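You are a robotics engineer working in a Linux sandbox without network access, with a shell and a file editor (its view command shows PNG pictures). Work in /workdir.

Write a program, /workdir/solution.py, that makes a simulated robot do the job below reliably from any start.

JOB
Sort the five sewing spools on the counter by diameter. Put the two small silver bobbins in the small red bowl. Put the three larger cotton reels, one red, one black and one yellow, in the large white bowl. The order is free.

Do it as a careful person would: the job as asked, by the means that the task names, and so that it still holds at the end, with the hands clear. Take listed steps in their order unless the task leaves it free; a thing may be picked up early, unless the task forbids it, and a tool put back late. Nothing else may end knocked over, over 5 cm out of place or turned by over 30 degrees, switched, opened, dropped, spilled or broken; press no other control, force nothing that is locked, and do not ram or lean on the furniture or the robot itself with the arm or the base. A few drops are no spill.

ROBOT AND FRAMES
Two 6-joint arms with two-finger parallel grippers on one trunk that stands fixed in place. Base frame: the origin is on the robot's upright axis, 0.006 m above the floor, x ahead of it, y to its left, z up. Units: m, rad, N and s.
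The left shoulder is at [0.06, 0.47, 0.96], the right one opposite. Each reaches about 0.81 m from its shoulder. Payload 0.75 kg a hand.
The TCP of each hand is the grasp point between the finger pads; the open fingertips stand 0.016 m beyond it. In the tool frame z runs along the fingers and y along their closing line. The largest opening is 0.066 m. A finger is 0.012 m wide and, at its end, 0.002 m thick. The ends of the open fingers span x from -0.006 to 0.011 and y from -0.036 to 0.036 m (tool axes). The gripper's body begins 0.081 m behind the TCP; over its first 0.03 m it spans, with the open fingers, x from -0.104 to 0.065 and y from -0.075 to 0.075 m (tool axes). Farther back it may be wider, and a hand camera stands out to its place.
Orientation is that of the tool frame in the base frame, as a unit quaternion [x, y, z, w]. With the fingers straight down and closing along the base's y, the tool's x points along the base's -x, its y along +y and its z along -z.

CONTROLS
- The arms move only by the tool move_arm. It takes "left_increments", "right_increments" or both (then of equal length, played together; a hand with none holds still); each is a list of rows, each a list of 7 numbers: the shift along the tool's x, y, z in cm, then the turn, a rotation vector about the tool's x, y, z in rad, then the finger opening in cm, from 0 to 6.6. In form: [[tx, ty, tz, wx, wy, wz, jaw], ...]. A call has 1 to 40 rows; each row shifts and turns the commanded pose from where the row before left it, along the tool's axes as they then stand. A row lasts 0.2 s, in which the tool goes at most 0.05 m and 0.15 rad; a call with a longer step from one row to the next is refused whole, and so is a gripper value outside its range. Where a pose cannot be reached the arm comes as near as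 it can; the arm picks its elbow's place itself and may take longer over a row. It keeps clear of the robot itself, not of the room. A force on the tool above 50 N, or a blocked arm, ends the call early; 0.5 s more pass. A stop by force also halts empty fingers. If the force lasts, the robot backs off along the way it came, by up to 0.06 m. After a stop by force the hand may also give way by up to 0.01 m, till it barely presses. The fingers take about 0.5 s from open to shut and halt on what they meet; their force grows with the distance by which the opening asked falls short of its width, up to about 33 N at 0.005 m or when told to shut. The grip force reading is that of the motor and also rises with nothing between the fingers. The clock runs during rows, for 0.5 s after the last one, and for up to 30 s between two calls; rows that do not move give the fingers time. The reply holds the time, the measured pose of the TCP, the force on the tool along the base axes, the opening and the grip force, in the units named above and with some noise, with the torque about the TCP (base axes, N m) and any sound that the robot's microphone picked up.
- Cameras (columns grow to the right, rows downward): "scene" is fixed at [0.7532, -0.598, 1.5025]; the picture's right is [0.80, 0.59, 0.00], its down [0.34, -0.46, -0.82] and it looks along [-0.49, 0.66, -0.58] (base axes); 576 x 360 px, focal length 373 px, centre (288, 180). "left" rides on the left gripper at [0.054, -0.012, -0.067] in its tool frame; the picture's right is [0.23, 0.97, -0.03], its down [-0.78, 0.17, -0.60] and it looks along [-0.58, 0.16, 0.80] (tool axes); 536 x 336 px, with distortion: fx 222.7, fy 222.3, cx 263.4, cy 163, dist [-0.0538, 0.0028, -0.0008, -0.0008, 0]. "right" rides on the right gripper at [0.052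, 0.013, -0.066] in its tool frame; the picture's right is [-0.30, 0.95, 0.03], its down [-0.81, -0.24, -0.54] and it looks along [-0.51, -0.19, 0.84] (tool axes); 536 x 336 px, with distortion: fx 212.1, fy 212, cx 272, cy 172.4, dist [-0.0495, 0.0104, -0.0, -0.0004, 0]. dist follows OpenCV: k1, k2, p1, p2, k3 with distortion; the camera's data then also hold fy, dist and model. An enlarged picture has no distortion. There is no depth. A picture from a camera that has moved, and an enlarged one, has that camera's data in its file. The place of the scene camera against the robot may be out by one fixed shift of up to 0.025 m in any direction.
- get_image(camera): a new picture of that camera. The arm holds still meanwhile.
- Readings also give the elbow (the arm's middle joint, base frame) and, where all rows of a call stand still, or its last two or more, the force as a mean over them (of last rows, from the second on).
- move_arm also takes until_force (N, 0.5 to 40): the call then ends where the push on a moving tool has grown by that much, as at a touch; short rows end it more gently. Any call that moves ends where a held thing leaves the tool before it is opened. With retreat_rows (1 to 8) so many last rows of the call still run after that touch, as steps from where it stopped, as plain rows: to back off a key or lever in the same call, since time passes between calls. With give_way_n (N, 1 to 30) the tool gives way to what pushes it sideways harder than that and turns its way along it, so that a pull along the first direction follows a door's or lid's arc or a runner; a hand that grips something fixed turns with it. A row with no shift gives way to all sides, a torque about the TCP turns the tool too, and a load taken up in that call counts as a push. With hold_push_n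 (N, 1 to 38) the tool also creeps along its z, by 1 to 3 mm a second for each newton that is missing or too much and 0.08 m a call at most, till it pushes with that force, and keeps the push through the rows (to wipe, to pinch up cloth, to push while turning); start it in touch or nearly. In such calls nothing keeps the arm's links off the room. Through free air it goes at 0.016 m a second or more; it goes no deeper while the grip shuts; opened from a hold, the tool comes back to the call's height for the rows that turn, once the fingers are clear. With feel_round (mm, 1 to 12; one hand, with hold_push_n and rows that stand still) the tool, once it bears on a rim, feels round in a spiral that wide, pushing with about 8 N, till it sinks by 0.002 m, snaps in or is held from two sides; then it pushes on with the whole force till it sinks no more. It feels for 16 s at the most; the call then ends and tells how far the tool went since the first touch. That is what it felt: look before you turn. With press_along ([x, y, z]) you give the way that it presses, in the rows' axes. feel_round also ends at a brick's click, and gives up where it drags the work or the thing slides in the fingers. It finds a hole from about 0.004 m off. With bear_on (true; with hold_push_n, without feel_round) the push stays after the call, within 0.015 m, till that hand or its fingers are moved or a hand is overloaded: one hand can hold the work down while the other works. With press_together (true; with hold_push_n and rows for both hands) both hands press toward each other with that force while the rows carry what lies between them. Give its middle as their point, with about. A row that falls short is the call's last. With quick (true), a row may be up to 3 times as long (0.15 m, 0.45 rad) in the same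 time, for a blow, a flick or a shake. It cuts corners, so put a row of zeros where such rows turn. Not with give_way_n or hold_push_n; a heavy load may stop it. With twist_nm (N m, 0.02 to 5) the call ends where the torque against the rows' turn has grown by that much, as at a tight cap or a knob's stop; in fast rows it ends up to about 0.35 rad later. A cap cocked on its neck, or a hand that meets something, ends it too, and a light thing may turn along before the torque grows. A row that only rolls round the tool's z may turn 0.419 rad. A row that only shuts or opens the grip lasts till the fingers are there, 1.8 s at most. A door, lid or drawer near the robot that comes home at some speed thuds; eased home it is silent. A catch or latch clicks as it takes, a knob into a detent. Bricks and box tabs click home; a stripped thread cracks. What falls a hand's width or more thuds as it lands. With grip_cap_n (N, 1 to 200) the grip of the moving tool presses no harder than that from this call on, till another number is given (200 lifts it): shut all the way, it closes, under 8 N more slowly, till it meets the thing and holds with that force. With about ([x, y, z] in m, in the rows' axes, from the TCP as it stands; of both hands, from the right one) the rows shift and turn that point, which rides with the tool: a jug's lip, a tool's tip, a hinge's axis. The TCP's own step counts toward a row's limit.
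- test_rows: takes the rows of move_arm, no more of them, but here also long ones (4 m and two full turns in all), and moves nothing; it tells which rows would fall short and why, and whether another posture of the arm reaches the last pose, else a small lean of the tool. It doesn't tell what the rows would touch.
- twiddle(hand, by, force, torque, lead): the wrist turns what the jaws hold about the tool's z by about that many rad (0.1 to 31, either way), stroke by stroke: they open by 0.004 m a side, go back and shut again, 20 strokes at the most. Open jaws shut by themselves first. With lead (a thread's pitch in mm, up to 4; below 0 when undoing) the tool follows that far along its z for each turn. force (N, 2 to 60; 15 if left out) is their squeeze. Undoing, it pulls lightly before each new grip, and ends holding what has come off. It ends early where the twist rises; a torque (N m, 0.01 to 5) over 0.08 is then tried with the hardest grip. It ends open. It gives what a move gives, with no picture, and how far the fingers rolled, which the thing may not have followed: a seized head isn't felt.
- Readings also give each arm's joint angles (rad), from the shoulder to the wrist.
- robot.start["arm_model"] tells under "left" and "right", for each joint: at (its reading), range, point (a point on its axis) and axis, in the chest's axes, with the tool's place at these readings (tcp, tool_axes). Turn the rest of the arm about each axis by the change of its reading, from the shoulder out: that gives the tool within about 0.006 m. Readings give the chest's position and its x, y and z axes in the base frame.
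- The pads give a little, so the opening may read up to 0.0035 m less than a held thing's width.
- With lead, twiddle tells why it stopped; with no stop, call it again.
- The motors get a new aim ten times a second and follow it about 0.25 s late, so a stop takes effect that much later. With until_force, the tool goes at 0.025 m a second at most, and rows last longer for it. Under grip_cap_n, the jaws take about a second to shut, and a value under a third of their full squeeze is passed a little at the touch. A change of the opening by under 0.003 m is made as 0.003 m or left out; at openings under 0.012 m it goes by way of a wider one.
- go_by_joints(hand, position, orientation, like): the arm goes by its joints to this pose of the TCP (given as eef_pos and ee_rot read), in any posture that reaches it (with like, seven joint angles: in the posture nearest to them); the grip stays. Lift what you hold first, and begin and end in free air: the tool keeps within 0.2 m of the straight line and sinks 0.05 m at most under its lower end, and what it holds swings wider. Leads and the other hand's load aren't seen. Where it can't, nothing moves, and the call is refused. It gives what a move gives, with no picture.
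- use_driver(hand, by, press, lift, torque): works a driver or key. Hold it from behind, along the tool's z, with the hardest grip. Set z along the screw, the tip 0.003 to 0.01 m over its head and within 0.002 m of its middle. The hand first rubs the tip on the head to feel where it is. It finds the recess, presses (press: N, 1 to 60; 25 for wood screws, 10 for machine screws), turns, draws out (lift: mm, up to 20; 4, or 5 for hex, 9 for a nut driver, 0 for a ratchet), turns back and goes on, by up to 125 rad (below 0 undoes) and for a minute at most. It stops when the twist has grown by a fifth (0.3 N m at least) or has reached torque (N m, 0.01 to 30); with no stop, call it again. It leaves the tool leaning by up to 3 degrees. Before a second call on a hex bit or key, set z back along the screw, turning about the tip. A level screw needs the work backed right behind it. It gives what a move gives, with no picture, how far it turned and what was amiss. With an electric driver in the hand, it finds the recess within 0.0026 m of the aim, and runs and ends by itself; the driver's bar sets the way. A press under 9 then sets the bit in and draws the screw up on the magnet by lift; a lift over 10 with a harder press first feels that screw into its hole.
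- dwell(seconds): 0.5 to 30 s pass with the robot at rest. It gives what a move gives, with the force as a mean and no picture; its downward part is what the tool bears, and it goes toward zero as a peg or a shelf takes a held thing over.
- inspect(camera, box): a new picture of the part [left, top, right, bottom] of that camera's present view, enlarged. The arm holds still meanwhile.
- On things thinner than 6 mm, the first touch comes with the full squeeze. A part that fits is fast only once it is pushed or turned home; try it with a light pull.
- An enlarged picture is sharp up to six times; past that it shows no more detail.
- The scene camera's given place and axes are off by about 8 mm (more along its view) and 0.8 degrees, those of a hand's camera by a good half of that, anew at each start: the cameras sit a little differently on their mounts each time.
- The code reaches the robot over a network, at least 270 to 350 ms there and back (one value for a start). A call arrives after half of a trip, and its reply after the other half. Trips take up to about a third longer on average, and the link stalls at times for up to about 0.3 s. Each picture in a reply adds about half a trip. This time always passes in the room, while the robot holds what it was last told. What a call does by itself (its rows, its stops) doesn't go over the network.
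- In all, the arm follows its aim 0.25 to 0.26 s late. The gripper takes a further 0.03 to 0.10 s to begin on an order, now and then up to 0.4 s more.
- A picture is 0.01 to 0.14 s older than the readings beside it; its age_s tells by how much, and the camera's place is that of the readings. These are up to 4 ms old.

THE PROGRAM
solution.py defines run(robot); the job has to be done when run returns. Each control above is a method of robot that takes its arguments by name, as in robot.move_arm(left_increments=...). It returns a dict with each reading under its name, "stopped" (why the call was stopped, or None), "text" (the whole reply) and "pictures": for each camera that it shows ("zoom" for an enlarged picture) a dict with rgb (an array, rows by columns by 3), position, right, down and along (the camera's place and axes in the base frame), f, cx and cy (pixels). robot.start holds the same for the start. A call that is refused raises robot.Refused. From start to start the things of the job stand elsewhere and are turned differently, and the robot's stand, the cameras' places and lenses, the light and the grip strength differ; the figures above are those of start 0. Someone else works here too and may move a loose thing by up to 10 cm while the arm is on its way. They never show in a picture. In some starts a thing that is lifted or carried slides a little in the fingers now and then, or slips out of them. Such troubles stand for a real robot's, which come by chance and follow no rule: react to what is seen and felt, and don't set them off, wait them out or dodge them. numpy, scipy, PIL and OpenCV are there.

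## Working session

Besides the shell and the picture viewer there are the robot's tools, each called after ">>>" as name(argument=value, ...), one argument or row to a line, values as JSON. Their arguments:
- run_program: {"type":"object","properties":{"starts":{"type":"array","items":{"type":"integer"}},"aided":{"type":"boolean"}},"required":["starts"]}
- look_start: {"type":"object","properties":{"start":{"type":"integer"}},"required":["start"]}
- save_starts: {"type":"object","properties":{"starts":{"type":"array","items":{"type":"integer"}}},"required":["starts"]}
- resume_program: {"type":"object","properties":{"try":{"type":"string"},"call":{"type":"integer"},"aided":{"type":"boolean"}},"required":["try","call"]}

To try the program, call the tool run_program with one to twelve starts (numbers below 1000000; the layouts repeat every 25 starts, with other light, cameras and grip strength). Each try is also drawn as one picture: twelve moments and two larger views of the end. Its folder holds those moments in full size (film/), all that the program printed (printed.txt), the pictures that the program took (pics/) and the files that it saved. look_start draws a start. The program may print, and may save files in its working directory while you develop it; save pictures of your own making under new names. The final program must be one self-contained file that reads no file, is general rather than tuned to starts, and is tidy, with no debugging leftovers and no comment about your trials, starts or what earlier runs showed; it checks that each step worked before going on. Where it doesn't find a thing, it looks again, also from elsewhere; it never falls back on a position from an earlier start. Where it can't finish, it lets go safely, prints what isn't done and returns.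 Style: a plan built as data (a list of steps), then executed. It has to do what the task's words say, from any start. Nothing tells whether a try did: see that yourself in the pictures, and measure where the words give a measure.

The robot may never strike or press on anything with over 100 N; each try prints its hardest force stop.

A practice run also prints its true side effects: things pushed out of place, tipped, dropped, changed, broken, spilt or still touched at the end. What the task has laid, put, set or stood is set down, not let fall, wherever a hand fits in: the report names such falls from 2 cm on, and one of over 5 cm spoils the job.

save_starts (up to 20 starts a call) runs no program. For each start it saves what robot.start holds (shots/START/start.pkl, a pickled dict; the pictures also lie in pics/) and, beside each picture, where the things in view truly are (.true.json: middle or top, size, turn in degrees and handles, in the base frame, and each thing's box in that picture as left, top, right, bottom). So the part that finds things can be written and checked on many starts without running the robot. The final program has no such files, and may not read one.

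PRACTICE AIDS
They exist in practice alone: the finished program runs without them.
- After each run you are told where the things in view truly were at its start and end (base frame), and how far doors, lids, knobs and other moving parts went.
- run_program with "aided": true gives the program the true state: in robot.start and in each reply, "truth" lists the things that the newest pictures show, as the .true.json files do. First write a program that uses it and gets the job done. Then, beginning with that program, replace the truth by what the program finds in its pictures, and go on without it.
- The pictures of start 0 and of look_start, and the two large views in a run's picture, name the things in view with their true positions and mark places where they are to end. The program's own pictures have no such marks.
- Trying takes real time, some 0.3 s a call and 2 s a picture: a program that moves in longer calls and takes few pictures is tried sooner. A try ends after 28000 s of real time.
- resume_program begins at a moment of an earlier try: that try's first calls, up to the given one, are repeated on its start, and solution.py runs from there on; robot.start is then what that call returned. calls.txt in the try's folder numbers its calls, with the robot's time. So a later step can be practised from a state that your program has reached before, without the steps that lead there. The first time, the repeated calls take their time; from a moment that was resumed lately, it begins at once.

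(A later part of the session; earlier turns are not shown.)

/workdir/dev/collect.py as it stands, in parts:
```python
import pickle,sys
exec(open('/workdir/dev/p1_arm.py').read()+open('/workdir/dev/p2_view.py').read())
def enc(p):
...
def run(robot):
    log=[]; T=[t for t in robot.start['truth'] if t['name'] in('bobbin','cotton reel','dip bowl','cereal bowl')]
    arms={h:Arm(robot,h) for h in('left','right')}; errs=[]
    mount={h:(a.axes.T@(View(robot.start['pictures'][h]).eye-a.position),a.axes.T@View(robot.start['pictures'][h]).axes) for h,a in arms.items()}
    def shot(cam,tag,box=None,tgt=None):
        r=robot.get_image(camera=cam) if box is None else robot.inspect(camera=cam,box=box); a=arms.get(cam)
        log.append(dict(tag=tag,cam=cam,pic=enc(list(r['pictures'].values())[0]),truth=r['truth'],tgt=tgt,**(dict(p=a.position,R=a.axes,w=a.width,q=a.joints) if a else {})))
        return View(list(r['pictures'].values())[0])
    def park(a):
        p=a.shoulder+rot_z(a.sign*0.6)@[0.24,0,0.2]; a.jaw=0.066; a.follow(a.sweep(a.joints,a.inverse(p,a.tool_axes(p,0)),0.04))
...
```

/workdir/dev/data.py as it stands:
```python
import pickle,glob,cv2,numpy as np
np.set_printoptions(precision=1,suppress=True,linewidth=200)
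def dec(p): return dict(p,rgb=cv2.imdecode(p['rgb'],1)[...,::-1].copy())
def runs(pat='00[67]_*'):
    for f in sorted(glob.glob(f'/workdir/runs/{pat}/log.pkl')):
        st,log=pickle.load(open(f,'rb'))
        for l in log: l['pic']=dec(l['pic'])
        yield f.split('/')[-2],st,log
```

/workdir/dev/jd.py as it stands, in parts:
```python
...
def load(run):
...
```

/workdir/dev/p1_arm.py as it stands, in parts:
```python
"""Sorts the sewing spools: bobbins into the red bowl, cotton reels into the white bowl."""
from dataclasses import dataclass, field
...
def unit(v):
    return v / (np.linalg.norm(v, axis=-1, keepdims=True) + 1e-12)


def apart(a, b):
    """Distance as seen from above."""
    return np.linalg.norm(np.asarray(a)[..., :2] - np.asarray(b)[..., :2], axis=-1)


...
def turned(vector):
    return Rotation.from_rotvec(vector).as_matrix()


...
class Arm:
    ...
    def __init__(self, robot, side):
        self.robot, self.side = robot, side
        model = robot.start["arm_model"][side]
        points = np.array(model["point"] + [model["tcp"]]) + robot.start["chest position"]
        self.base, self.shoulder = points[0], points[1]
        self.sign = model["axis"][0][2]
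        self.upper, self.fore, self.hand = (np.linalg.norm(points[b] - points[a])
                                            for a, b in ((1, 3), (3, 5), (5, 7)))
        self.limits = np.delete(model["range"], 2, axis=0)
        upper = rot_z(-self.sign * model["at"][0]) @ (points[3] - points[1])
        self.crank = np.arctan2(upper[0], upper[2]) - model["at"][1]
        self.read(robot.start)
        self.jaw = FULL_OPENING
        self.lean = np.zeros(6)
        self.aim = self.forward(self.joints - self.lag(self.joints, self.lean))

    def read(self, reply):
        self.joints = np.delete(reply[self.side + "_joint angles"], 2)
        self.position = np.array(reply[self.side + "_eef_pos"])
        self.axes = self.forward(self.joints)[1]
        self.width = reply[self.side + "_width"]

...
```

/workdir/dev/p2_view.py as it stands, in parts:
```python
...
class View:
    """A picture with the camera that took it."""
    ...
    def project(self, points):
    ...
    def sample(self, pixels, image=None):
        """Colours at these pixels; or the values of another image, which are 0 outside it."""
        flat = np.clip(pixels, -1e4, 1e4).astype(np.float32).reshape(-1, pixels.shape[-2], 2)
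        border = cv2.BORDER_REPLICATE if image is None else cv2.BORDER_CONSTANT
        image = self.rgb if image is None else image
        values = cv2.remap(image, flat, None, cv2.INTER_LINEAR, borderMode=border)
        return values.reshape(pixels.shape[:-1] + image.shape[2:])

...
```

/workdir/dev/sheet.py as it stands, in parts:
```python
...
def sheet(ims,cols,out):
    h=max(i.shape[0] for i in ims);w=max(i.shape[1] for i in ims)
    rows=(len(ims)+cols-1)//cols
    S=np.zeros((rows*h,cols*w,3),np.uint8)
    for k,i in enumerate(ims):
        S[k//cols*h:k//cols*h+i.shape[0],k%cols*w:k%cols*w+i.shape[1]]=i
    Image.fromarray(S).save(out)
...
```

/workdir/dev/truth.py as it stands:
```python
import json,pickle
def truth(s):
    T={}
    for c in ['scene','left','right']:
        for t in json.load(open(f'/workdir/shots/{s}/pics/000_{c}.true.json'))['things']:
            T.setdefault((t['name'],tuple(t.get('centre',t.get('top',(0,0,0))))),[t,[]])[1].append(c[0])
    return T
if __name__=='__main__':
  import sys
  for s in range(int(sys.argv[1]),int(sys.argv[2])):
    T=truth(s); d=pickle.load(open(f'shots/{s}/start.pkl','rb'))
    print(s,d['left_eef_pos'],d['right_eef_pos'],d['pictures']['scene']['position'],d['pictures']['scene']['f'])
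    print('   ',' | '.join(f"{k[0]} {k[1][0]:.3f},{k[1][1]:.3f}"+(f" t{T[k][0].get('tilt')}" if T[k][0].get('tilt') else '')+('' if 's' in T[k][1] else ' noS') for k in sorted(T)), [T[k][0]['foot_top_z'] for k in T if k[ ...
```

View /workdir/view/a.png

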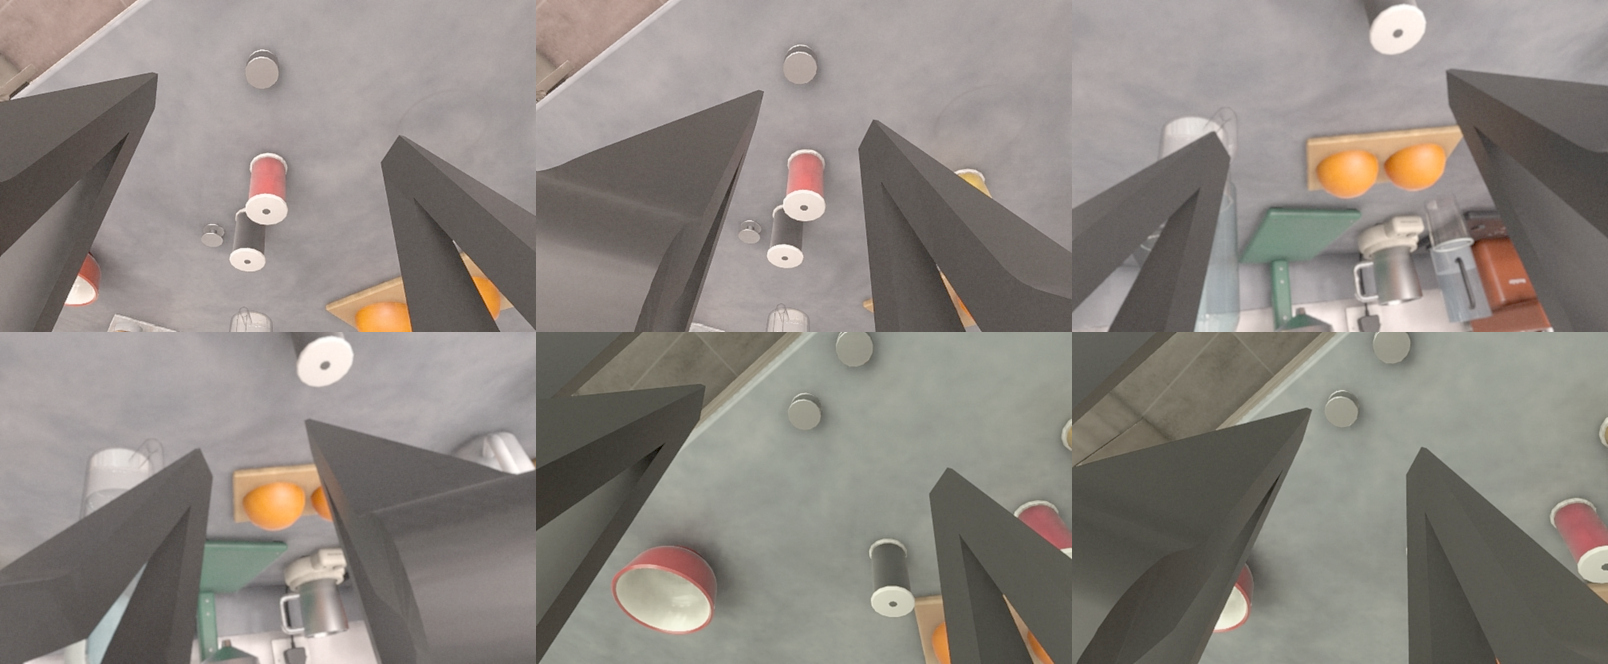

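```bash
cd /workdir; cat > dev/fing.py <<'E'
import sys; sys.path.insert(0,'/workdir/dev')
from data import *; from sheet import sheet
exec(open('/workdir/dev/p1_arm.py').read()+open('/workdir/dev/p2_view.py').read())
def edges(S,w):
    x0,y0,x1,y1,x3,x4,y4,yi=S/1000
    seg=[((x0,y0,-0.008),(x1,y1,0.016),10,1),((x1,yi,0.016),(x3,yi,0.016),5,1),((x3,yi,0.016),(x4,y4,-0.012),10,1)]
    P=[];T=[]
    for s in(1,-1):
        for a,b,n,_ in seg:
            a=(np.array(a)+[0,w/2,0])*[1,s,1]; b=(np.array(b)+[0,w/2,0])*[1,s,1]
            for f in np.linspace(0,1,n+4)[2:-2] if n==5 else np.linspace(0.07,0.93,n): P.append(a+f*(b-a)); T.append(unit(b-a)*s)
    return np.array(P),np.array(T)
def proj(l,v,S,x):
    P,T=edges(S,l['w']); P=l['p']+(P+x[...,None,:3])@l['R'].T; T=T@l['R'].T
    if x.shape[-1]==6: E=turned(l['R']@x[3:]); P=v.eye+(P-v.eye)@E.T
    a=v.project(P); t=unit(v.project(P+1e-4*T)-a); return a,np.stack([-t[...,1],t[...,0]],-1)
S=np.array([12,12,8,1.5,-3,-7,0,0.]); cams=[]
g=np.array(list(product(np.arange(-10,10.1,1),repeat=3)))/1000
for n,st,log in runs():
    for h in('left','right'):
        L=[l for l in log if l['tag']=='fingers' and l['cam']==h]
        if not L: continue
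        sc=0
        for l in L:
            v=l['v']=View(l['pic']); a,nn=proj(l,v,S,g); lum=np.log(v.rgb.mean(2)+8)
            sc=sc+np.clip(v.sample(a+4*nn,lum)-v.sample(a-4*nn,lum),-.4,.4).mean(1)
        cams.append([n,h,L,np.r_[g[sc.argmax()],0,0,0]])
for it,k in enumerate((8,5,3)):
    for c in cams:
        for l in c[2]:
            v=l['v']; a,nn=proj(l,v,S,c[3]); o=np.arange(-k,k+.01,.25); lum=cv2.GaussianBlur(v.rgb.mean(2),(0,0),.7)
            q=a[:,None]+o[:,None]*nn[:,None]; d=v.sample(q+.7*nn[:,None],lum)-v.sample(q-.7*nn[:,None],lum)
            l['e']=a+o[d.argmax(1)][:,None]*nn
    def res(z):
        r=[]
        for i,c in enumerate(cams):
            x=z[8+6*i:14+6*i]
            for l in c[2]: a,nn=proj(l,l['v'],z[:8],x/1000); d=((a-l['e'])*nn).sum(1); r.append(np.arcsinh(d*2)*2)
            r.append(x/[3,3,3,6,6,6])
        return np.concatenate(r)
    f=least_squares(res,np.r_[S,np.concatenate([c[3]*1000 for c in cams])],max_nfev=8); S=f.x[:8]
    for i,c in enumerate(cams): c[3]=f.x[8+6*i:14+6*i]/1000
    print(S.round(2).tolist(),f.fun.std())
X=np.array([c[3] for c in cams])*1000; print(X.T, X.mean(0),X.std(0))
pickle.dump({(c[0],c[1]):c[3] for c in cams},open('dev/camoff.pkl','wb'))
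E
time python3 dev/fing.py
```

```text
[13.66, 13.16, 8.91, 2.26, -0.8, -11.46, 2.98, -0.07] 1.7898950636010873
[13.58, 13.22, 8.79, 2.3, -0.93, -11.41, 2.95, -0.04] 1.5559540828310483
[13.57, 13.22, 8.78, 2.33, -0.93, -11.44, 2.96, -0.04] 1.4690426150829357
[[  1.7   3.4   4.4  -0.7   3.4   3.1  -3.5  -6.2   6.8  -2.7   1.6  -2.7   6.1   2.3  -3.2  -2.8  -1.8   4.4  -3.5  -4.3  -8.4  -0.4   3. ]
 [  1.4  -1.3   0.6   0.2   2.6  -0.6  -3.2   0.2   2.3   1.9   2.1   7.4   4.4   4.1  -3.8   2.5   4.1   0.4  -5.1  12.3  -1.    0.5  -0.3]
 [ -3.1   0.8  -5.3   1.2 -10.3  -9.3  -0.9  -0.4 -15.6   6.8  -3.4   5.   -6.2   0.9  -3.9   4.3  -0.2  -2.8   1.8   5.8   3.3  -2.4  -4.9]
 [  2.7 -13.9   3.4 -12.5   2.6 -18.5 -22.1   5.1   6.7   6.1   0.9   3.8 -18.9  16.1   4.9  13.7  13.7   0.4  -5.1  35.3 -18.7 -12.   -0.1]
 [  5.1  -5.7   2.5  12.3   2.8  -7.9   6.1   3.   -2.2   1.8 -12.8  -5.2  -1.   -4.3   5.9   7.4   0.4  -2.7  -0.5  -5.9   1.6   5.1   3. ]
 [  0.6  -7.4   7.5  -8.8   1.5 -11.8  -7.7  10.6  -1.5   6.6  -6.   -6.   -7.2  15.2   7.    0.9   1.    3.1  -3.2  28.7 -15.3  -7.8  12.6]] [ 0.   1.4 -1.7 -0.3  0.4  0.5] [ 4.   3.6  5.3 13.4  5.6  9.9]
real	1m11.517s
user	1m13.964s
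sys	0m0.236s
```

```bash
cd /workdir; cat >> dev/fing.py <<'E'
for h in('left','right'):
  for k in(0,1):
    D=[]
    for c in cams:
        if c[1]==h: l=c[2][k]; a,nn=proj(l,l['v'],S,c[3]); D.append(((a-l['e'])*nn).sum(1))
    print(h,k,l['w'],' '.join(f'{10*x:.0f}' for x in np.median(D,0)),'| mad',np.median(np.abs(D-np.median(D,0)),1).round(2).tolist())
I=[]
for i in (8,19,4):
    c=cams[i]
    for l in c[2][:1]:
        im=cv2.convertScaleAbs((l['pic']['rgb']/255.)**0.6*255); a,nn=proj(l,l['v'],S,c[3])
        for p in a: cv2.circle(im,tuple(np.round(p).astype(int)),1,(0,255,0),-1)
        I.append(im)
sheet(I,3,'view/a.png')
E
sed -i 's/max_nfev=8/max_nfev=5/; s/np.arange(-10,10.1,1)/np.arange(-15,15.1,1)/; s/^S=np.array(.*); cams/S=np.array([13.57, 13.22, 8.78, 2.33, -0.93, -11.44, 2.96, -0.04]); cams/' dev/fing.py; python3 dev/fing.py | tail -5
```

```text
 [  1.3  -7.7   8.1  -9.1   1.7 -12.   -7.5  10.9  -1.1   6.4  -5.7  -5.9  -7.1  15.4   7.1   1.2   0.7   4.3  -0.9  27.7 -15.2  -8.3  12.8]] [ 0.   1.3 -1.6  0.1  0.1  0.7] [ 4.   3.6  5.4 13.2  5.4  9.8]
left 0 0.0659 2 1 2 0 2 2 1 0 0 0 -2 -0 -0 -1 0 -1 -2 -0 -0 -0 -1 -0 0 -1 0 -0 0 -0 -1 0 -0 3 0 1 0 0 2 0 0 -0 0 0 0 2 0 1 1 1 3 3 | mad [0.17, 0.09, 0.19, 0.19, 0.06, 0.1, 0.45, 0.07, 1.18, 0.68, 0.25]
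left 1 0.03 0 -0 -0 -2 -2 -2 -2 -1 -2 -1 -1 0 0 0 0 2 2 2 -0 -0 1 -0 1 -1 0 -1 1 -1 -0 0 0 -0 -0 -1 -0 3 2 -1 -0 -0 -3 -0 -2 -2 -1 -0 -1 -1 -2 -0 | mad [0.73, 0.12, 0.16, 0.25, 0.13, 0.15, 0.44, 0.11, 0.79, 0.63, 0.45]
right 0 0.0659 -1 -0 -0 -1 -0 -1 -1 0 -0 0 2 1 -0 -0 -0 -0 0 0 0 0 2 3 3 5 5 -3 -1 -2 -1 -1 -1 -1 -2 -2 0 -1 -1 -1 0 0 -0 -2 -1 -2 -1 -1 -1 -2 -3 -3 | mad [0.25, 0.16, 0.16, 0.25, 0.2, 0.22, 0.07, 0.25, 0.22, 0.4, 0.31, 0.44]
right 1 0.03 0 1 1 -1 1 1 2 1 1 2 -0 1 0 -1 -2 -2 -2 -3 -1 -1 -0 -2 -1 0 0 1 1 1 1 0 0 1 -0 1 -0 -0 0 -1 0 2 4 2 2 3 1 1 2 -0 -1 -0 | mad [0.2, 0.24, 0.22, 0.21, 0.31, 0.24, 0.13, 0.23, 0.41, 0.39, 0.35, 0.46]
```

View /workdir/view/a.png

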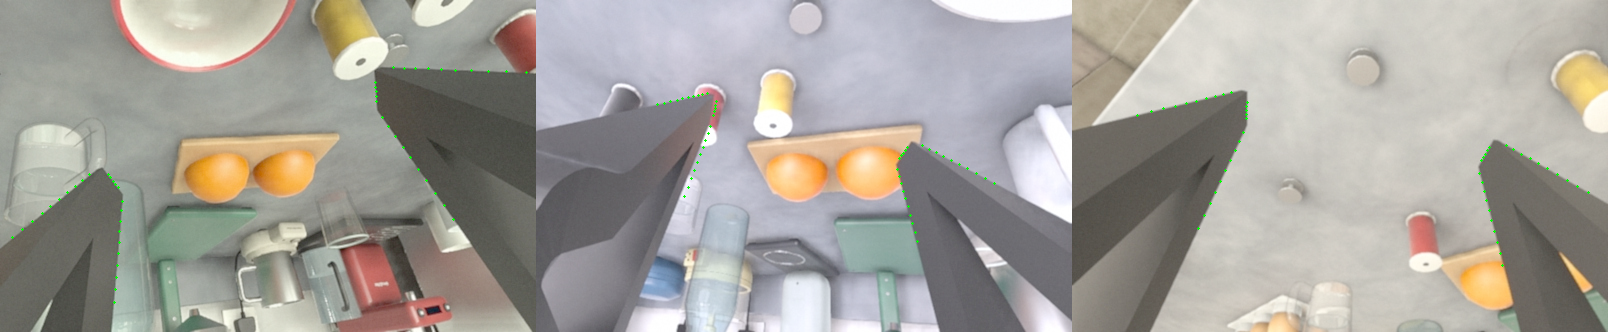

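```bash
cd /workdir; cat > dev/p2_view.py <<'E'


# ---------------------------------------------------------------- pictures

class View:
    """A picture with the camera that took it."""

    def __init__(self, picture):
        self.rgb = np.asarray(picture["rgb"], np.float32)
        self.eye = np.array(picture["position"], float)
        self.axes = np.column_stack([picture[name] for name in ("right", "down", "along")])
        self.focal = np.array([picture["f"], picture.get("fy", picture["f"])])
        self.centre = np.array([picture["cx"], picture["cy"]]) - 0.5
        self.distortion = np.array(picture.get("dist", np.zeros(5)), float)
        self.size = np.array(self.rgb.shape[1::-1])
        self.unhidden = np.ones(self.rgb.shape[:2], np.float32)
        self.tone = np.log(self.rgb + 0.5 * np.median(self.rgb) + 5)
        self.edge_maps = {}

    def project(self, points):
        local = (points - self.eye) @ self.axes
        flat = local[..., :2] / np.maximum(local[..., 2:], 1e-3)
        if self.distortion.any():
            k1, k2, p1, p2, k3 = self.distortion
            r2 = np.minimum((flat ** 2).sum(-1, keepdims=True), 4.0)
            skew = np.clip(2 * flat @ [[p2], [p1]], -0.1, 0.1)
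            flat = flat * (1 + r2 * (k1 + r2 * (k2 + r2 * k3)) + skew) + r2 * [p2, p1]
        return flat * self.focal + self.centre

    def project_edges(self, points, tangents):
        """Pixels and unit normals of edges in space."""
        pixels = self.project(points)
        return pixels, unit(self.project(points + 1e-4 * tangents) - pixels)[..., ::-1] * [-1, 1]

    @staticmethod
    def sample(image, pixels):
        """The image's values at these pixels; 0 outside it."""
        flat = np.clip(pixels, -1e4, 1e4).astype(np.float32).reshape(-1, 2)
        padded = np.resize(flat, (len(flat) // 1024 + 1, 1024, 2))
        values = cv2.remap(image, padded, None, cv2.INTER_LINEAR).reshape(-1, *image.shape[2:])
        return values[:len(flat)].reshape(pixels.shape[:-1] + image.shape[2:])

    def colour(self, points):
        return self.sample(self.rgb, self.project(points)) + 1

    def sees(self, points):
        return self.sample(self.unhidden, self.project(points)) > 0.99

    def scale(self, points):
        """Pixels to a metre at these points."""
        return self.focal[0] / np.maximum((points - self.eye) @ self.axes[:, 2], 0.03)

    def edge_map(self, blur):
        """Each pixel's edge direction (as a doubled angle), of length near 1 on a clear edge."""
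        blur = round(blur * 2) / 2
        if blur not in self.edge_maps:
            tone = cv2.GaussianBlur(self.tone, (0, 0), 0.8)
            gx, gy = (cv2.Scharr(tone, -1, *way, scale=1 / 32) for way in ((1, 0), (0, 1)))
            xx, yy, xy = (cv2.GaussianBlur(a.mean(2), (0, 0), max(blur, 0.5))
                          for a in (gx * gx, gy * gy, gx * gy))
            floor = 4 * np.percentile(xx + yy, 40) + 1e-6
            self.edge_maps[blur] = np.dstack([xx - yy, 2 * xy]) / (xx + yy + floor)[..., None]
        return self.edge_maps[blur]

    def agreement(self, points, tangents, blur):
        """From -1 to 1 for each point: whether the picture has an edge there that runs this way."""
        pixels, normals = self.project_edges(points, tangents)
        found, nx, ny = self.sample(self.edge_map(blur), pixels), normals[..., 0], normals[..., 1]
        return found[..., 0] * (nx * nx - ny * ny) + found[..., 1] * 2 * nx * ny

    def box_around(self, points):
        """The part of the picture that holds these points, in the picture's own proportions."""
        pixels = self.project(points)
        low, high = pixels.min(0), pixels.max(0)
        half = self.size / 2 * np.clip(((high - low) / self.size).max(), 1 / 6, 0.9)
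        middle = np.clip((low + high) / 2, half, self.size - half)
        return [int(v) for v in (*(middle - half), *(middle + half))]


def fit_edges(view, outline, spread, reach):
    """Draws outline(x) -> (points, tangents, shown) onto the edges near it, from x = 0 on.

    spread says how far each part of x may be expected to go, reach how far the edges may lie (pixels).
    Gives x, its covariance and the share of the outline that lies on an edge."""
    x, spread = np.zeros(len(spread)), np.asarray(spread)
    tone = cv2.GaussianBlur(view.tone, (0, 0), 0.7)
    for span in (reach, max(reach / 2, 2.0), max(reach / 3, 1.5)):
        points, tangents, shown = outline(x * spread)
        shown = shown & view.sees(points)
        pixels, normals = view.project_edges(points, tangents)
        steps = np.arange(-span - 1, span + 1.01, 0.125)
        profile = view.sample(tone, pixels[:, None] + steps[:, None] * normals[:, None])
        contrast = np.linalg.norm(profile[:, 12:] - profile[:, :-12], axis=-1)
        contrast = ndimage.gaussian_filter1d(contrast, 3) * np.exp(-0.5 * (steps[6:-6] / (span + 1)) ** 2)
        edges = pixels + steps[6:-6][contrast.argmax(1), None] * normals

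        def misses(x):
            miss = ((view.project(outline(x * spread)[0]) - edges) * normals).sum(1)[shown] / 0.6
            return np.r_[np.sign(miss) * np.sqrt(np.log1p(miss ** 2)), x]

        fit = least_squares(misses, x, method="lm", max_nfev=60)
        x = fit.x
    covariance = np.linalg.inv(fit.jac.T @ fit.jac) * np.outer(spread, spread)
    return x * spread, covariance, (np.abs(fit.fun[:-len(x)]) < 1.15).sum() / max(shown.sum(), 1)


# ---------------------------------------------------------------- the hand and its camera

PAD_X, TIP_Z = 0.0027, 0.016
CUBE = np.array(list(product((-1, 1), repeat=3)))
FINGER_RIM = np.array([[12.4, 13.2, -8], [7.6, 2.3, 16], [7.6, 0, 16], [-2.1, 0, 16], [-12.6, 3, -12]]) / 1000


def finger_edges(width):
    """The outline of the open fingertips as the hand's camera sees it, in the tool frame."""
    points, tangents = [], []
    for side, (first, count) in product((1, -1), ((0, 10), (2, 4), (3, 10))):
        a, b = (FINGER_RIM[first:first + 2] + [0, width / 2, 0]) * [1, side, 1]
        points += list(np.linspace(a, b, count + 2)[1:-1])
        tangents += [side * unit(b - a)] * count
    return np.array(points), np.array(tangents)


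def camera_shift(view, position, axes, width):
    """Where the camera truly sits against its given place (tool frame), and how well that fits."""
    points, tangents = finger_edges(width)

    def outline(shift):
        return position + (points - shift[..., None, :]) @ axes.T, tangents @ axes.T, np.ones(len(points), bool)

    shifts = np.array(list(product(np.linspace(-0.018, 0.018, 31), repeat=3)))
    pixels, normals = view.project_edges(*outline(shifts)[:2])
    tone, step = view.tone.mean(2), 0.0008 * view.scale(position)
    rise = view.sample(tone, pixels + step * normals) - view.sample(tone, pixels - step * normals)
    rough = shifts[np.clip(rise, -0.15, 0.15).mean(1).argmax()]
    fine, _, share = fit_edges(view, lambda x: outline(rough + x), [0.003] * 3, 1.5 * step)
    return rough + fine, share
E
cat > dev/t_fing.py <<'E'
import sys; sys.path.insert(0,'/workdir/dev')
from data import *; from sheet import sheet
exec(open('/workdir/dev/p1_arm.py').read()+open('/workdir/dev/p2_view.py').read())
old=pickle.load(open('dev/camoff.pkl','rb')); new={}
for n,st,log in runs():
    for h in('left','right'):
        L=[l for l in log if l['tag']=='fingers' and l['cam']==h]
        if not L: continue
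        l=L[0]; s,q=camera_shift(View(l['pic']),l['p'],l['R'],l['w']); new[n,h]=s
        o=[]
        for l in [l for l in log if l['tag']=='high' and l['cam']==h][:3]:
            s2,q2=camera_shift(View(l['pic']),l['p'],l['R'],l['w']); o+=[(s2-s)*1000,round(q2,2)]
        print(n[4:],h[0],s*1000,round(q,2),(s+old[n,h][:3])*1000+[1.2,0,0],'|',*o)
pickle.dump(new,open('dev/camshift.pkl','wb'))
E
time python3 dev/t_fing.py
```

```text
start1 l [-3.1 -1.2  2.7] 1.0 [-0.2  0.4 -0.5] | [-0.   0.   0.3] 1.0 [-0.8  0.1  0.9] 1.0 [-0.9 -0.2  0.4] 1.0
start1 r [-3.8 -0.4 -1.3] 1.0 [ 0.7 -1.7 -0.5] | [-0.1 -0.   0.2] 1.0 [-0.6  0.1  0.6] 1.0 [-0.2  0.1  0.3] 0.98
start21 l [-5.6  0.2  5.1] 0.98 [ 0.   0.9 -0.3] | [-0.1  0.1  0.2] 1.0 [-0.3 -0.3 -0.2] 1.0 [-0.2 -0.2 -0.1] 0.98
start21 r [-1.1 -1.9 -2.1] 1.0 [-0.5 -1.7 -0.8] | [-0.1 -0.   0.2] 1.0
start0 l [-4.7 -2.3 10.1] 1.0 [-0.1  0.3 -0.2] | [-0.1  0.1  0.3] 1.0 [-0.3  0.3 -0.1] 0.96 [-0.4  0.2 -0.2] 1.0
start0 r [-3.5 -1.5  9. ] 1.0 [ 0.8 -2.1 -0.3] | [-0.  -0.   0.2] 1.0 [0.2 0.1 0.1] 1.0
start10 r [ 2.3  1.1 -0.8] 0.92 [ 0.2 -2.  -1.6] | [-0.1 -0.1  0.4] 1.0 [-0.3  0.3  1.3] 1.0 [-0.  -0.   0.8] 1.0
start12 l [5.1 1.  0.1] 1.0 [ 0.1  1.3 -0.3] | [-0.1  0.   0.2] 1.0 [-0.2 -0.5  0.3] 0.98 [-0.5 -0.6  0.4] 0.98
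start12 r [-7.8 -2.  15.5] 0.73 [ 0.2  0.3 -0.1] | [-0.1 -0.   0.5] 1.0
start14 l [ 1.6 -1.  -7.4] 1.0 [ 0.2  0.9 -0.5] | [-0.   0.   0.2] 1.0 [ 0.1 -0.3 -0.2] 1.0 [-0.6 -0.2  0.2] 1.0
start14 r [-1.7 -2.5  3.6] 0.96 [ 1.  -0.3  0.3] | [-0.1 -0.1  0.2] 1.0 [-0.2 -0.1  0.7] 1.0 [-0.1 -0.1  0.6] 1.0
start2 l [ 1.8 -7.6 -4.7] 1.0 [ 0.2 -0.2  0.3] | [0.  0.  0.2] 1.0 [-0.3  0.2 -0.1] 1.0 [-0.   0.   0.1] 1.0
start2 r [-7.1 -6.2  5.8] 0.94 [ 0.3 -1.8 -0.4] | [-0.1 -0.   0.2] 1.0 [-0.6 -0.3 -0.2] 1.0 [-0.2 -0.1  0.6] 1.0
start3 l [-2.5 -1.8 -1.3] 1.0 [ 1.   2.3 -0.3] | [-0.   0.   0.1] 1.0 [-0.9 -0.4  0.3] 1.0 [-0.7 -0.9  0. ] 0.98
start3 r [1.6 4.7 3.8] 1.0 [-0.3  0.9  0. ] | [-0.  -0.  -0.1] 0.98 [-0.3 -0.5 -0.2] 1.0 [-0.  -0.6  0.1] 1.0
start39 l [ 1.1 -1.4 -5. ] 0.92 [-0.5  1.2 -0.8] | [-0.1  0.   0.1] 0.98 [-0.1 -0.   0.3] 0.96 [-0.   0.   0.4] 0.98
start39 r [ 0.5 -2.9 -0.1] 0.75 [-0.2  1.2 -0.3] | [-0.  -0.1  0.5] 1.0 [-0.3  0.  -0.1] 1.0 [-0.  -0.3  0.1] 1.0
start5 l [-5.3 -0.2  2.8] 1.0 [ 0.7 -1.7  0.4] | [-0.   0.   0.1] 1.0 [-0.2 -0.1 -0.2] 1.0 [ 0.2 -0.2  0.1] 1.0
start5 r [ 2.5  4.5 -2. ] 0.98 [-0.6 -0.3  0.6] | [ 0.  -0.   0.3] 1.0 [-0.  -0.5  0.5] 1.0 [ 0.4 -0.3 -0. ] 1.0
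start7 l [ 4.8 -7.1 -6.7] 1.0 [ 1.6  5.1 -0.5] | [-0.1  0.1  0.4] 1.0 [-1.2 -0.9  0.1] 0.98
start7 r [ 7.8 -1.6 -4. ] 1.0 [ 0.6 -2.6 -0.6] | [-0.1 -0.1  0.2] 1.0 [-0.5 -0.   0.2] 1.0 [-0.3  0.2  0.6] 1.0
start8 l [-1.4 -2.   2.6] 1.0 [-0.6 -1.5  0.2] | [-0.   0.   0.2] 1.0 [-0.3 -0.2  0.1] 1.0 [-0.1  0.2  0.3] 1.0
start8 r [-4.9  1.2  4.5] 0.69 [-0.7  0.9 -0.5] | [ 0.  -0.   1.1] 0.88
real	0m20.893s
user	0m19.503s
sys	0m1.986s
```

```bash
cd /workdir; cat > dev/p3_find.py <<'E'


# ---------------------------------------------------------------- finding things

@dataclass(frozen=True)
class Kind:
    name: str
    radius: float
    height: float
    wall: tuple = ()  # a bowl's outer (radius, height) from the rim down


BOBBIN = Kind("bobbin", 0.0105, 0.012)
REEL = Kind("cotton reel", 0.015, 0.048)
RED_BOWL = Kind("red bowl", 0.0415, 0.041,
                ((0.0415, 0.039), (0.040, 0.030), (0.0365, 0.019), (0.031, 0.009), (0.022, 0.001)))
WHITE_BOWL = Kind("white bowl", 0.071, 0.059,
                  ((0.071, 0.057), (0.068, 0.043), (0.062, 0.028), (0.052, 0.014), (0.036, 0.002)))
THREAD_RADIUS = 0.0135


@dataclass(eq=False)
class Thing:
    kind: Kind
    centre: np.ndarray
    axis: np.ndarray
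    score: float = 0.0
    colour: str = ""
    covariance: np.ndarray = None

    @property
    def upright(self):
        return abs(self.axis[2]) > 0.7

    @property
    def half_height(self):
        return self.kind.height / 2 if self.upright else self.kind.radius

    def __str__(self):
        return f"{self.colour} {self.kind.name}".strip()


class Solid:
    """Points of round things at one or many centres; angle 0 and the axis both face the camera."""

    def __init__(self, centres, axis, eye):
        self.centres = centres[..., None, :]
        sight = eye - self.centres
        self.axis = axis * np.where(sight @ axis[:, None] < 0, -1, 1) if abs(axis[2]) < 0.7 else axis
        self.rise = (sight * self.axis).sum(-1)
        across = sight - self.rise[..., None] * self.axis + 1e-7
        self.run = np.linalg.norm(across, axis=-1)
        self.front = unit(across)
        self.side = np.cross(self.axis, self.front)

    def at(self, radius, height, degrees):
        """Points, and the ring's tangents there; heights count from the middle."""
        angle, radius, height = (np.asarray(a, float)[..., None] for a in (np.radians(degrees), radius, height))
        spoke = np.cos(angle) * self.front + np.sin(angle) * self.side
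        return self.centres + radius * spoke + height * self.axis, np.cross(self.axis, spoke)

    def reach(self, radius, height, degrees, level):
        """How far from the axis a point seems to lie, seen against the plane at this level."""
        share = (level - height) / np.maximum(self.rise - height, 1e-3)
        return radius * (1 - share) + share * self.run * np.cos(np.radians(degrees))


def outline_of(kind, centres, axis, eye):
    """Points and tangents of the edges that a thing shows, and which of them are in sight."""
    solid, top, parts = Solid(centres, axis, eye), kind.height / 2, []
    ring = np.arange(0, 360, 10 if kind.wall else 15)
    if kind.wall:
        radii, heights = (np.array(kind.wall) - [0, top]).T
        outermost = np.argmax([solid.reach(r, h, ring, top) for r, h in zip(radii, heights)], 0)
        parts.append((*solid.at(radii[outermost], heights[outermost], ring), True))
    else:
        flange = 0.002 if kind is REEL else 0.0006
        parts.append((*solid.at(kind.radius, top - flange * (np.cos(np.radians(ring)) > 0), ring), True))
        arc = np.linspace(-60, 60, 7)
        parts.append((*solid.at(kind.radius, -top, arc),
                      solid.reach(kind.radius, -top, arc, top) > kind.radius + 0.002))
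    if kind is REEL:
        heights = np.tile(np.linspace(-0.8, 0.5, 6) * top, 2)
        angles = np.degrees(np.arccos(np.minimum(THREAD_RADIUS / solid.run, 1))) * np.repeat([-1, 1], 6)
        points = solid.at(THREAD_RADIUS, heights, angles)[0]
        parts.append((points, 0 * points + solid.axis, solid.reach(0, heights, 0, top) > 0.008))
    points, tangents = (np.concatenate([part[i] for part in parts], -2) for i in (0, 1))
    return points, tangents, np.concatenate([np.broadcast_to(s, p.shape[:-1]) for p, _, s in parts], -1)


def ramp(value, low, high):
    return np.clip((value - low) / (high - low), 0, 1)


def hues(colours):
    """From 0 to 1, how red, yellow and black these colours are; 1, 1, 1 is the counter's colour."""
    r, g, b = np.moveaxis(np.log(colours), -1, 0)
    return {"red": ramp(r - g, 0.15, 0.35) * ramp((g - b) / (np.abs(r - g) + 0.05), 0.7, 0.35),
            "yellow": ramp(g - b, 0.2, 0.4) * ramp((r - g) / (np.abs(g - b) + 0.05), 0.6, 0.4),
            "black": ramp(colours.max(-1), 0.85, 0.6) * ramp(np.abs(r - b), 0.6, 0.35)}


def likeness(view, kind, centres, axis, grey):
    """From 0 to 1, how well the colours about these centres suit the kind; and a reel's thread colours."""
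    solid, top, ring = Solid(centres, axis, view.eye), kind.height / 2, np.arange(0, 360, 45)

    def shade(radius, height, degrees=ring):
        return view.colour(solid.at(radius, height, degrees)[0]) / grey

    face = shade(0.62 * kind.radius, top)
    light = np.median(face.mean(-1), -1)
    plain = ramp(np.median(np.ptp(np.log(face), axis=-1), -1), 0.55, 0.35)
    if kind is WHITE_BOWL:
        return plain * ramp(np.sort(face.mean(-1), -1)[..., 2], 0.95, 1.15), None
    if kind is RED_BOWL:
        rim = np.max([hues(shade(r, top - 0.001))["red"] for r in (0.0375, 0.0395, 0.0415)], 0)
        return plain * ramp(rim.mean(-1), 0.25, 0.6), None
    hub = shade(0, top, [0]).mean((-1, -2)) / light
    if kind is BOBBIN:
        even = ramp(np.log(face.mean(-1)).std(-1), 0.16, 0.07)
        return plain * even * ramp(hub, 0.8, 0.92) * ramp(light, 0.35, 0.5), None
    body = shade(THREAD_RADIUS, np.repeat([-0.6, 0, 0.5], 3) * top, [-35, 0, 35] * 3)
    threads = {name: value.mean(-1) for name, value in hues(body).items()}
    thread = ramp(np.max(list(threads.values()), 0), 0.15, 0.5)
    steep = ((solid.rise - top) / solid.run)[..., 0]
    end = plain * ramp(light, 0.9, 1.15) if abs(axis[2]) > 0.7 else ramp(light, 0.5, 0.75)
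    return np.where(steep > 2.0, end, np.where(steep < 0.25, thread, end * (0.5 + thread / 2))), threads


def find(view, kind, area, level, axes=(UP,), most=6):
    """The things of a kind that rest at about this level; area is (middle, radius). Best first."""
    middle, extent = area
    steps = np.arange(-extent, extent, kind.radius / (12 if kind.wall else 6))
    grid = np.stack(np.meshgrid(middle[0] + steps, middle[1] + steps, [level]), -1).reshape(-1, 3)
    grid = grid[(apart(grid, middle) < extent) & view.sees(grid) | view.sees(grid + kind.height * UP)
                & (apart(grid, middle) < extent)]
    grid = grid[view.scale(grid) * kind.radius > 5]
    if len(grid) < 10:
        return []
    grey = counter_colour(view, middle, level)
    blur = float(np.clip(0.07 * kind.radius * np.median(view.scale(grid)), 0.5, 4))
    guesses = []
    for axis in axes:
        centres = grid + UP * Thing(kind, middle, axis).half_height
        looks = likeness(view, kind, centres, axis, grey)[0]
        centres, looks = centres[looks > 0.3], looks[looks > 0.3]
        if len(centres):
            scores = support(view, kind, centres, axis, blur) * (0.5 + looks / 2)
            guesses += [(scores[i], centres[i], axis) for i in np.flatnonzero(scores > 0.25)]
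    tried, found = [], []
    for _, centre, axis in sorted(guesses, key=lambda guess: -guess[0]):
        if len(tried) < most and all(apart(centre, other) > 0.7 * kind.radius for other in tried):
            tried.append(centre)
            found.append(refine(view, kind, centre, axis, grey))
    return sorted(found, key=lambda thing: -thing.score)


def counter_colour(view, middle, level):
    """The commonest colour at the counter's level about this place."""
    steps = np.linspace(-0.18, 0.18, 60)
    grid = np.stack(np.meshgrid(middle[0] + steps, middle[1] + steps, [level]), -1).reshape(-1, 3)
    colours = np.log(view.colour(grid)[view.sees(grid)])
    if len(colours) < 20:
        return np.median(view.rgb, (0, 1)) + 1
    near = np.linalg.norm(colours[::len(colours) // 150 + 1, None] - colours, axis=-1) < 0.25
    return np.exp(np.median(colours[near[near.sum(1).argmax()]], 0))


def support(view, kind, centres, axis, blur):
    """How much of the outline the picture bears out; what is out of sight counts a little against it."""
    points, tangents, shown = outline_of(kind, centres, axis, view.eye)
    seen = shown & view.sees(points)
    return (view.agreement(points, tangents, blur) * seen).sum(-1) / (0.6 * seen.sum(-1) + 0.4 * shown.sum(-1))


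def refine(view, kind, centre, axis, grey):
    """Fits a thing's outline to the picture; its known size gives its distance."""
    sight = centre - view.eye
    sideways = unit(np.cross(sight, view.axes[:, 1]))
    frame = np.column_stack([sideways, unit(np.cross(sight, sideways)), unit(sight)])
    tip = 0.07 if np.linalg.norm(sight) < 0.5 else 0.02

    def pose(x):
        return centre + frame @ x[:3], turned(x[3:]) @ axis

    size = kind.radius * view.scale(centre)
    spread = [kind.radius / 3] * 2 + [min(0.06 * np.linalg.norm(sight), 0.02), tip, tip, 0.2]
    x, covariance, share = fit_edges(view, lambda x: outline_of(kind, *pose(x), view.eye), spread,
                                     max(2.0, (0.1 if kind.wall else 0.16) * size))
    centre, axis = pose(x)
    looks, threads = likeness(view, kind, centre, axis, grey)
    score = support(view, kind, centre, axis, max(0.5, 0.02 * size)) * looks
    t = Thing(kind, centre, axis, float(score), max(threads, key=threads.get) if threads else "", covariance)
    t.dbg = (float(looks), share, x)
    return t
E
cat > dev/common.py <<'E'
import sys,time; sys.path.insert(0,'/workdir/dev')
from data import *; from sheet import sheet
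exec(''.join(open(f).read() for f in sorted(glob.glob('/workdir/dev/p[1-9]_*.py'))))
KIND={'bobbin':BOBBIN,'cotton reel':REEL,'dip bowl':RED_BOWL,'cereal bowl':WHITE_BOWL}
def draw(im,v,t,col=(0,255,0)):
    P,T,S=outline_of(t.kind,t.centre,t.axis,v.eye)
    for p in v.project(P)[S]: cv2.circle(im,tuple(np.round(p).astype(int)),1,col,-1)
    cv2.putText(im,f'{t.kind.name[0]}{t.colour[:1]}{t.score:.2f}',tuple(v.project(P).max(0).astype(int)),0,0.4,col)
E
cat > dev/t_bowl.py <<'E'
exec(open('/workdir/dev/common.py').read())
from truth import truth
for s in range(int(sys.argv[1]),int(sys.argv[2])):
    d=pickle.load(open(f'shots/{s}/start.pkl','rb')); v=View(d['pictures']['scene']); T=truth(s); o=[]; t0=time.time()
    for (n,c) in T:
        if n in('dip bowl','cereal bowl'):
            F=find(v,KIND[n],(np.array([.55,0,0]),0.9),0.912)
            ok=[f for f in F if apart(f.centre,c)<0.06]; no=[f.score for f in F if apart(f.centre,c)>=0.06]
            o+=[n[:3],*((f'{ok[0].score:.2f} {ok[0].dbg[0]:.2f}',(ok[0].centre-c)*1000) if ok else ['MISS']),f'fp {max(no+[0]):.2f}']
    print(s,*o,round(time.time()-t0,1))
E
python3 dev/t_bowl.py 0 40
```

```text
0 dip 0.77 1.00 [-9.7  9.2 -9.1] fp 0.00 cer 0.58 0.65 [ 14.9 -16.5  13.9] fp 0.38 1.3
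1 dip 0.79 0.93 [ -5.7 -32.8 -22.5] fp 0.00 cer 0.93 1.00 [-4.3  0.6 23.1] fp 0.46 1.2
2 dip 0.76 1.00 [ -6.2  22.1 -19.5] fp 0.31 cer 0.93 1.00 [ -6.7 -15.1  17.8] fp 0.27 1.4
3 dip 0.50 0.59 [ 14.2  31.1 -46.1] fp 0.29 cer 0.49 0.59 [13.4  1.9 23.4] fp 0.30 1.5
4 dip 0.86 1.00 [  5.8   9.6 -39.1] fp 0.27 cer 0.90 1.00 [19.5 -1.1 18.4] fp 0.32 1.6
5 dip 0.84 1.00 [-1.2  9.9 -5.1] fp 0.04 cer 0.89 1.00 [ -5.5 -14.7  25.8] fp 0.45 1.1
6 dip 0.89 1.00 [ 11.2 -11.4  -0.9] fp 0.21 cer 0.71 1.00 [  9.4 -17.8  12. ] fp 0.20 1.2
7 dip 0.79 0.91 [ -7.3 -33.6  -7.2] fp 0.00 cer 0.96 1.00 [-18.3  10.9  43.1] fp 0.41 1.2
8 dip 0.92 1.00 [  2.1   6.  -28.4] fp 0.26 cer 0.97 1.00 [  1.7 -16.6   9. ] fp 0.43 1.3
9 dip 0.86 1.00 [-16.3   5.9   4.5] fp 0.00 cer 0.89 1.00 [-13.8 -14.2  24.7] fp 0.41 1.1
10 dip 0.66 0.81 [  6.6  34.  -30.8] fp 0.11 cer 0.94 1.00 [-11.2  12.1  25.1] fp 0.02 1.2
11 dip 0.79 1.00 [11.4 54.4 -9.8] fp 0.18 cer 0.93 1.00 [ 0.9 18.3 35.8] fp 0.32 1.2
12 dip 0.81 1.00 [ 4.8  1.4 -1.7] fp 0.00 cer 0.90 1.00 [ 14.5 -28.8  31.5] fp 0.38 1.1
13 dip 0.90 1.00 [ -4.8   5.6 -45.9] fp 0.00 cer 0.93 1.00 [ 21.9 -10.4  23.8] fp 0.29 1.2
14 dip MISS fp 0.00 cer 0.97 1.00 [-6.9 22.3 38.4] fp 0.40 1.3
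15 dip 0.36 0.52 [-15.3  47.4 -16.7] fp 0.00 cer 0.65 0.74 [-2.5 -3.5 36.7] fp 0.35 1.4
16 dip 0.75 1.00 [-12.1   9.  -17.2] fp 0.00 cer 0.87 1.00 [ -5.5 -25.2  18.1] fp 0.45 1.1
17 dip 0.80 0.96 [ -5.3  20.2 -45.7] fp 0.49 cer 0.72 0.87 [ -0.4  45.  -18.8] fp 0.32 1.4
18 dip 0.86 1.00 [ -5.1  15.3 -24.1] fp 0.12 cer 0.88 1.00 [ 8.8 -1.9 21. ] fp 0.33 1.4
19 dip 0.62 0.86 [ -3.3  20.  -20.4] fp 0.45 cer 0.93 1.00 [-14.5 -20.7  21. ] fp 0.45 1.3
20 dip 0.88 1.00 [-19.7   2.3  -3.7] fp 0.36 cer 0.95 1.00 [-20.4 -25.   27.9] fp 0.00 1.0
21 dip 0.89 1.00 [ 49.3 -15.1  -8.5] fp 0.00 cer 0.98 1.00 [-16.4   4.   26.2] fp 0.32 1.4
22 dip 0.85 1.00 [  1.7  19.4 -17.3] fp 0.00 cer 0.84 1.00 [ 6.  -5.7 14. ] fp 0.29 1.1
23 dip 0.85 1.00 [-16.4 -22.2 -22.6] fp 0.00 cer 0.95 1.00 [ -9.6 -38.1  24.3] fp 0.26 1.2
24 dip 0.66 0.88 [ -9.5  42.6 -37.7] fp 0.00 cer 0.89 1.00 [-8.6 -4.9 16. ] fp 0.25 0.9
25 dip 0.00 0.00 [ -8.6 -10.5  -8.4] fp 0.00 cer 0.18 0.19 [ 4.8  9.3 18.3] fp 0.38 1.2
26 dip 0.85 1.00 [ 7.5 -7.8 -7. ] fp 0.18 cer 0.86 1.00 [  8.1 -31.4  14.3] fp 0.37 1.2
27 dip 0.00 0.00 [-23.5 -50.  -15.6] fp 0.00 cer 0.92 1.00 [ -8.5 -25.2   3.4] fp 0.32 1.0
28 dip 0.85 1.00 [ -0.4  25.2 -41.5] fp 0.21 cer 0.94 1.00 [ 4.5 -9.2 31. ] fp 0.35 1.4
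29 dip 0.86 1.00 [ -6.6   1.  -16.2] fp 0.02 cer 0.89 1.00 [-10.  -22.8  13.5] fp 0.00 1.0
30 dip 0.85 1.00 [ 0.8 19.1  0.4] fp 0.00 cer 0.90 1.00 [-0.9 -5.9 33.5] fp 0.15 1.0
31 dip 0.84 0.95 [ 15.6  -1.7 -23.2] fp 0.00 cer 0.93 1.00 [ 30.9 -38.4  51.6] fp 0.26 1.0
32 dip 0.81 1.00 [ 3.  -4.7  0.2] fp 0.03 cer 0.74 0.87 [  9.6 -27.1  24.5] fp 0.39 1.1
33 dip 0.85 1.00 [ 16.5  38.7 -27.7] fp 0.19 cer 0.79 1.00 [-6.3 10.2 17.3] fp 0.41 1.3
34 dip 0.81 1.00 [-23.4  32.5 -22.5] fp 0.11 cer 0.82 1.00 [ 2.1 -0.5 21.5] fp 0.31 1.1
35 dip MISS fp 0.00 cer 0.90 1.00 [ 5.2 -7.8 20.2] fp 0.33 1.6
36 dip 0.34 0.49 [ -4.8 -24.3 -25.6] fp 0.00 cer 0.19 0.20 [ 5.4  2.2 20.2] fp 0.34 1.3
37 dip 0.85 1.00 [-11.7  11.1 -37. ] fp 0.00 cer 0.25 0.29 [ -0.3 -19.8  13.5] fp 0.30 0.8
38 dip 0.82 1.00 [ -2.7   0.7 -14.9] fp 0.20 cer 0.71 1.00 [ -5.   25.5 -20.5] fp 0.00 1.0
39 dip 0.36 0.50 [-11.1 -24.   -8.9] fp 0.00 cer 0.95 1.00 [-3.2 -3.5 23.7] fp 0.30 1.1
```

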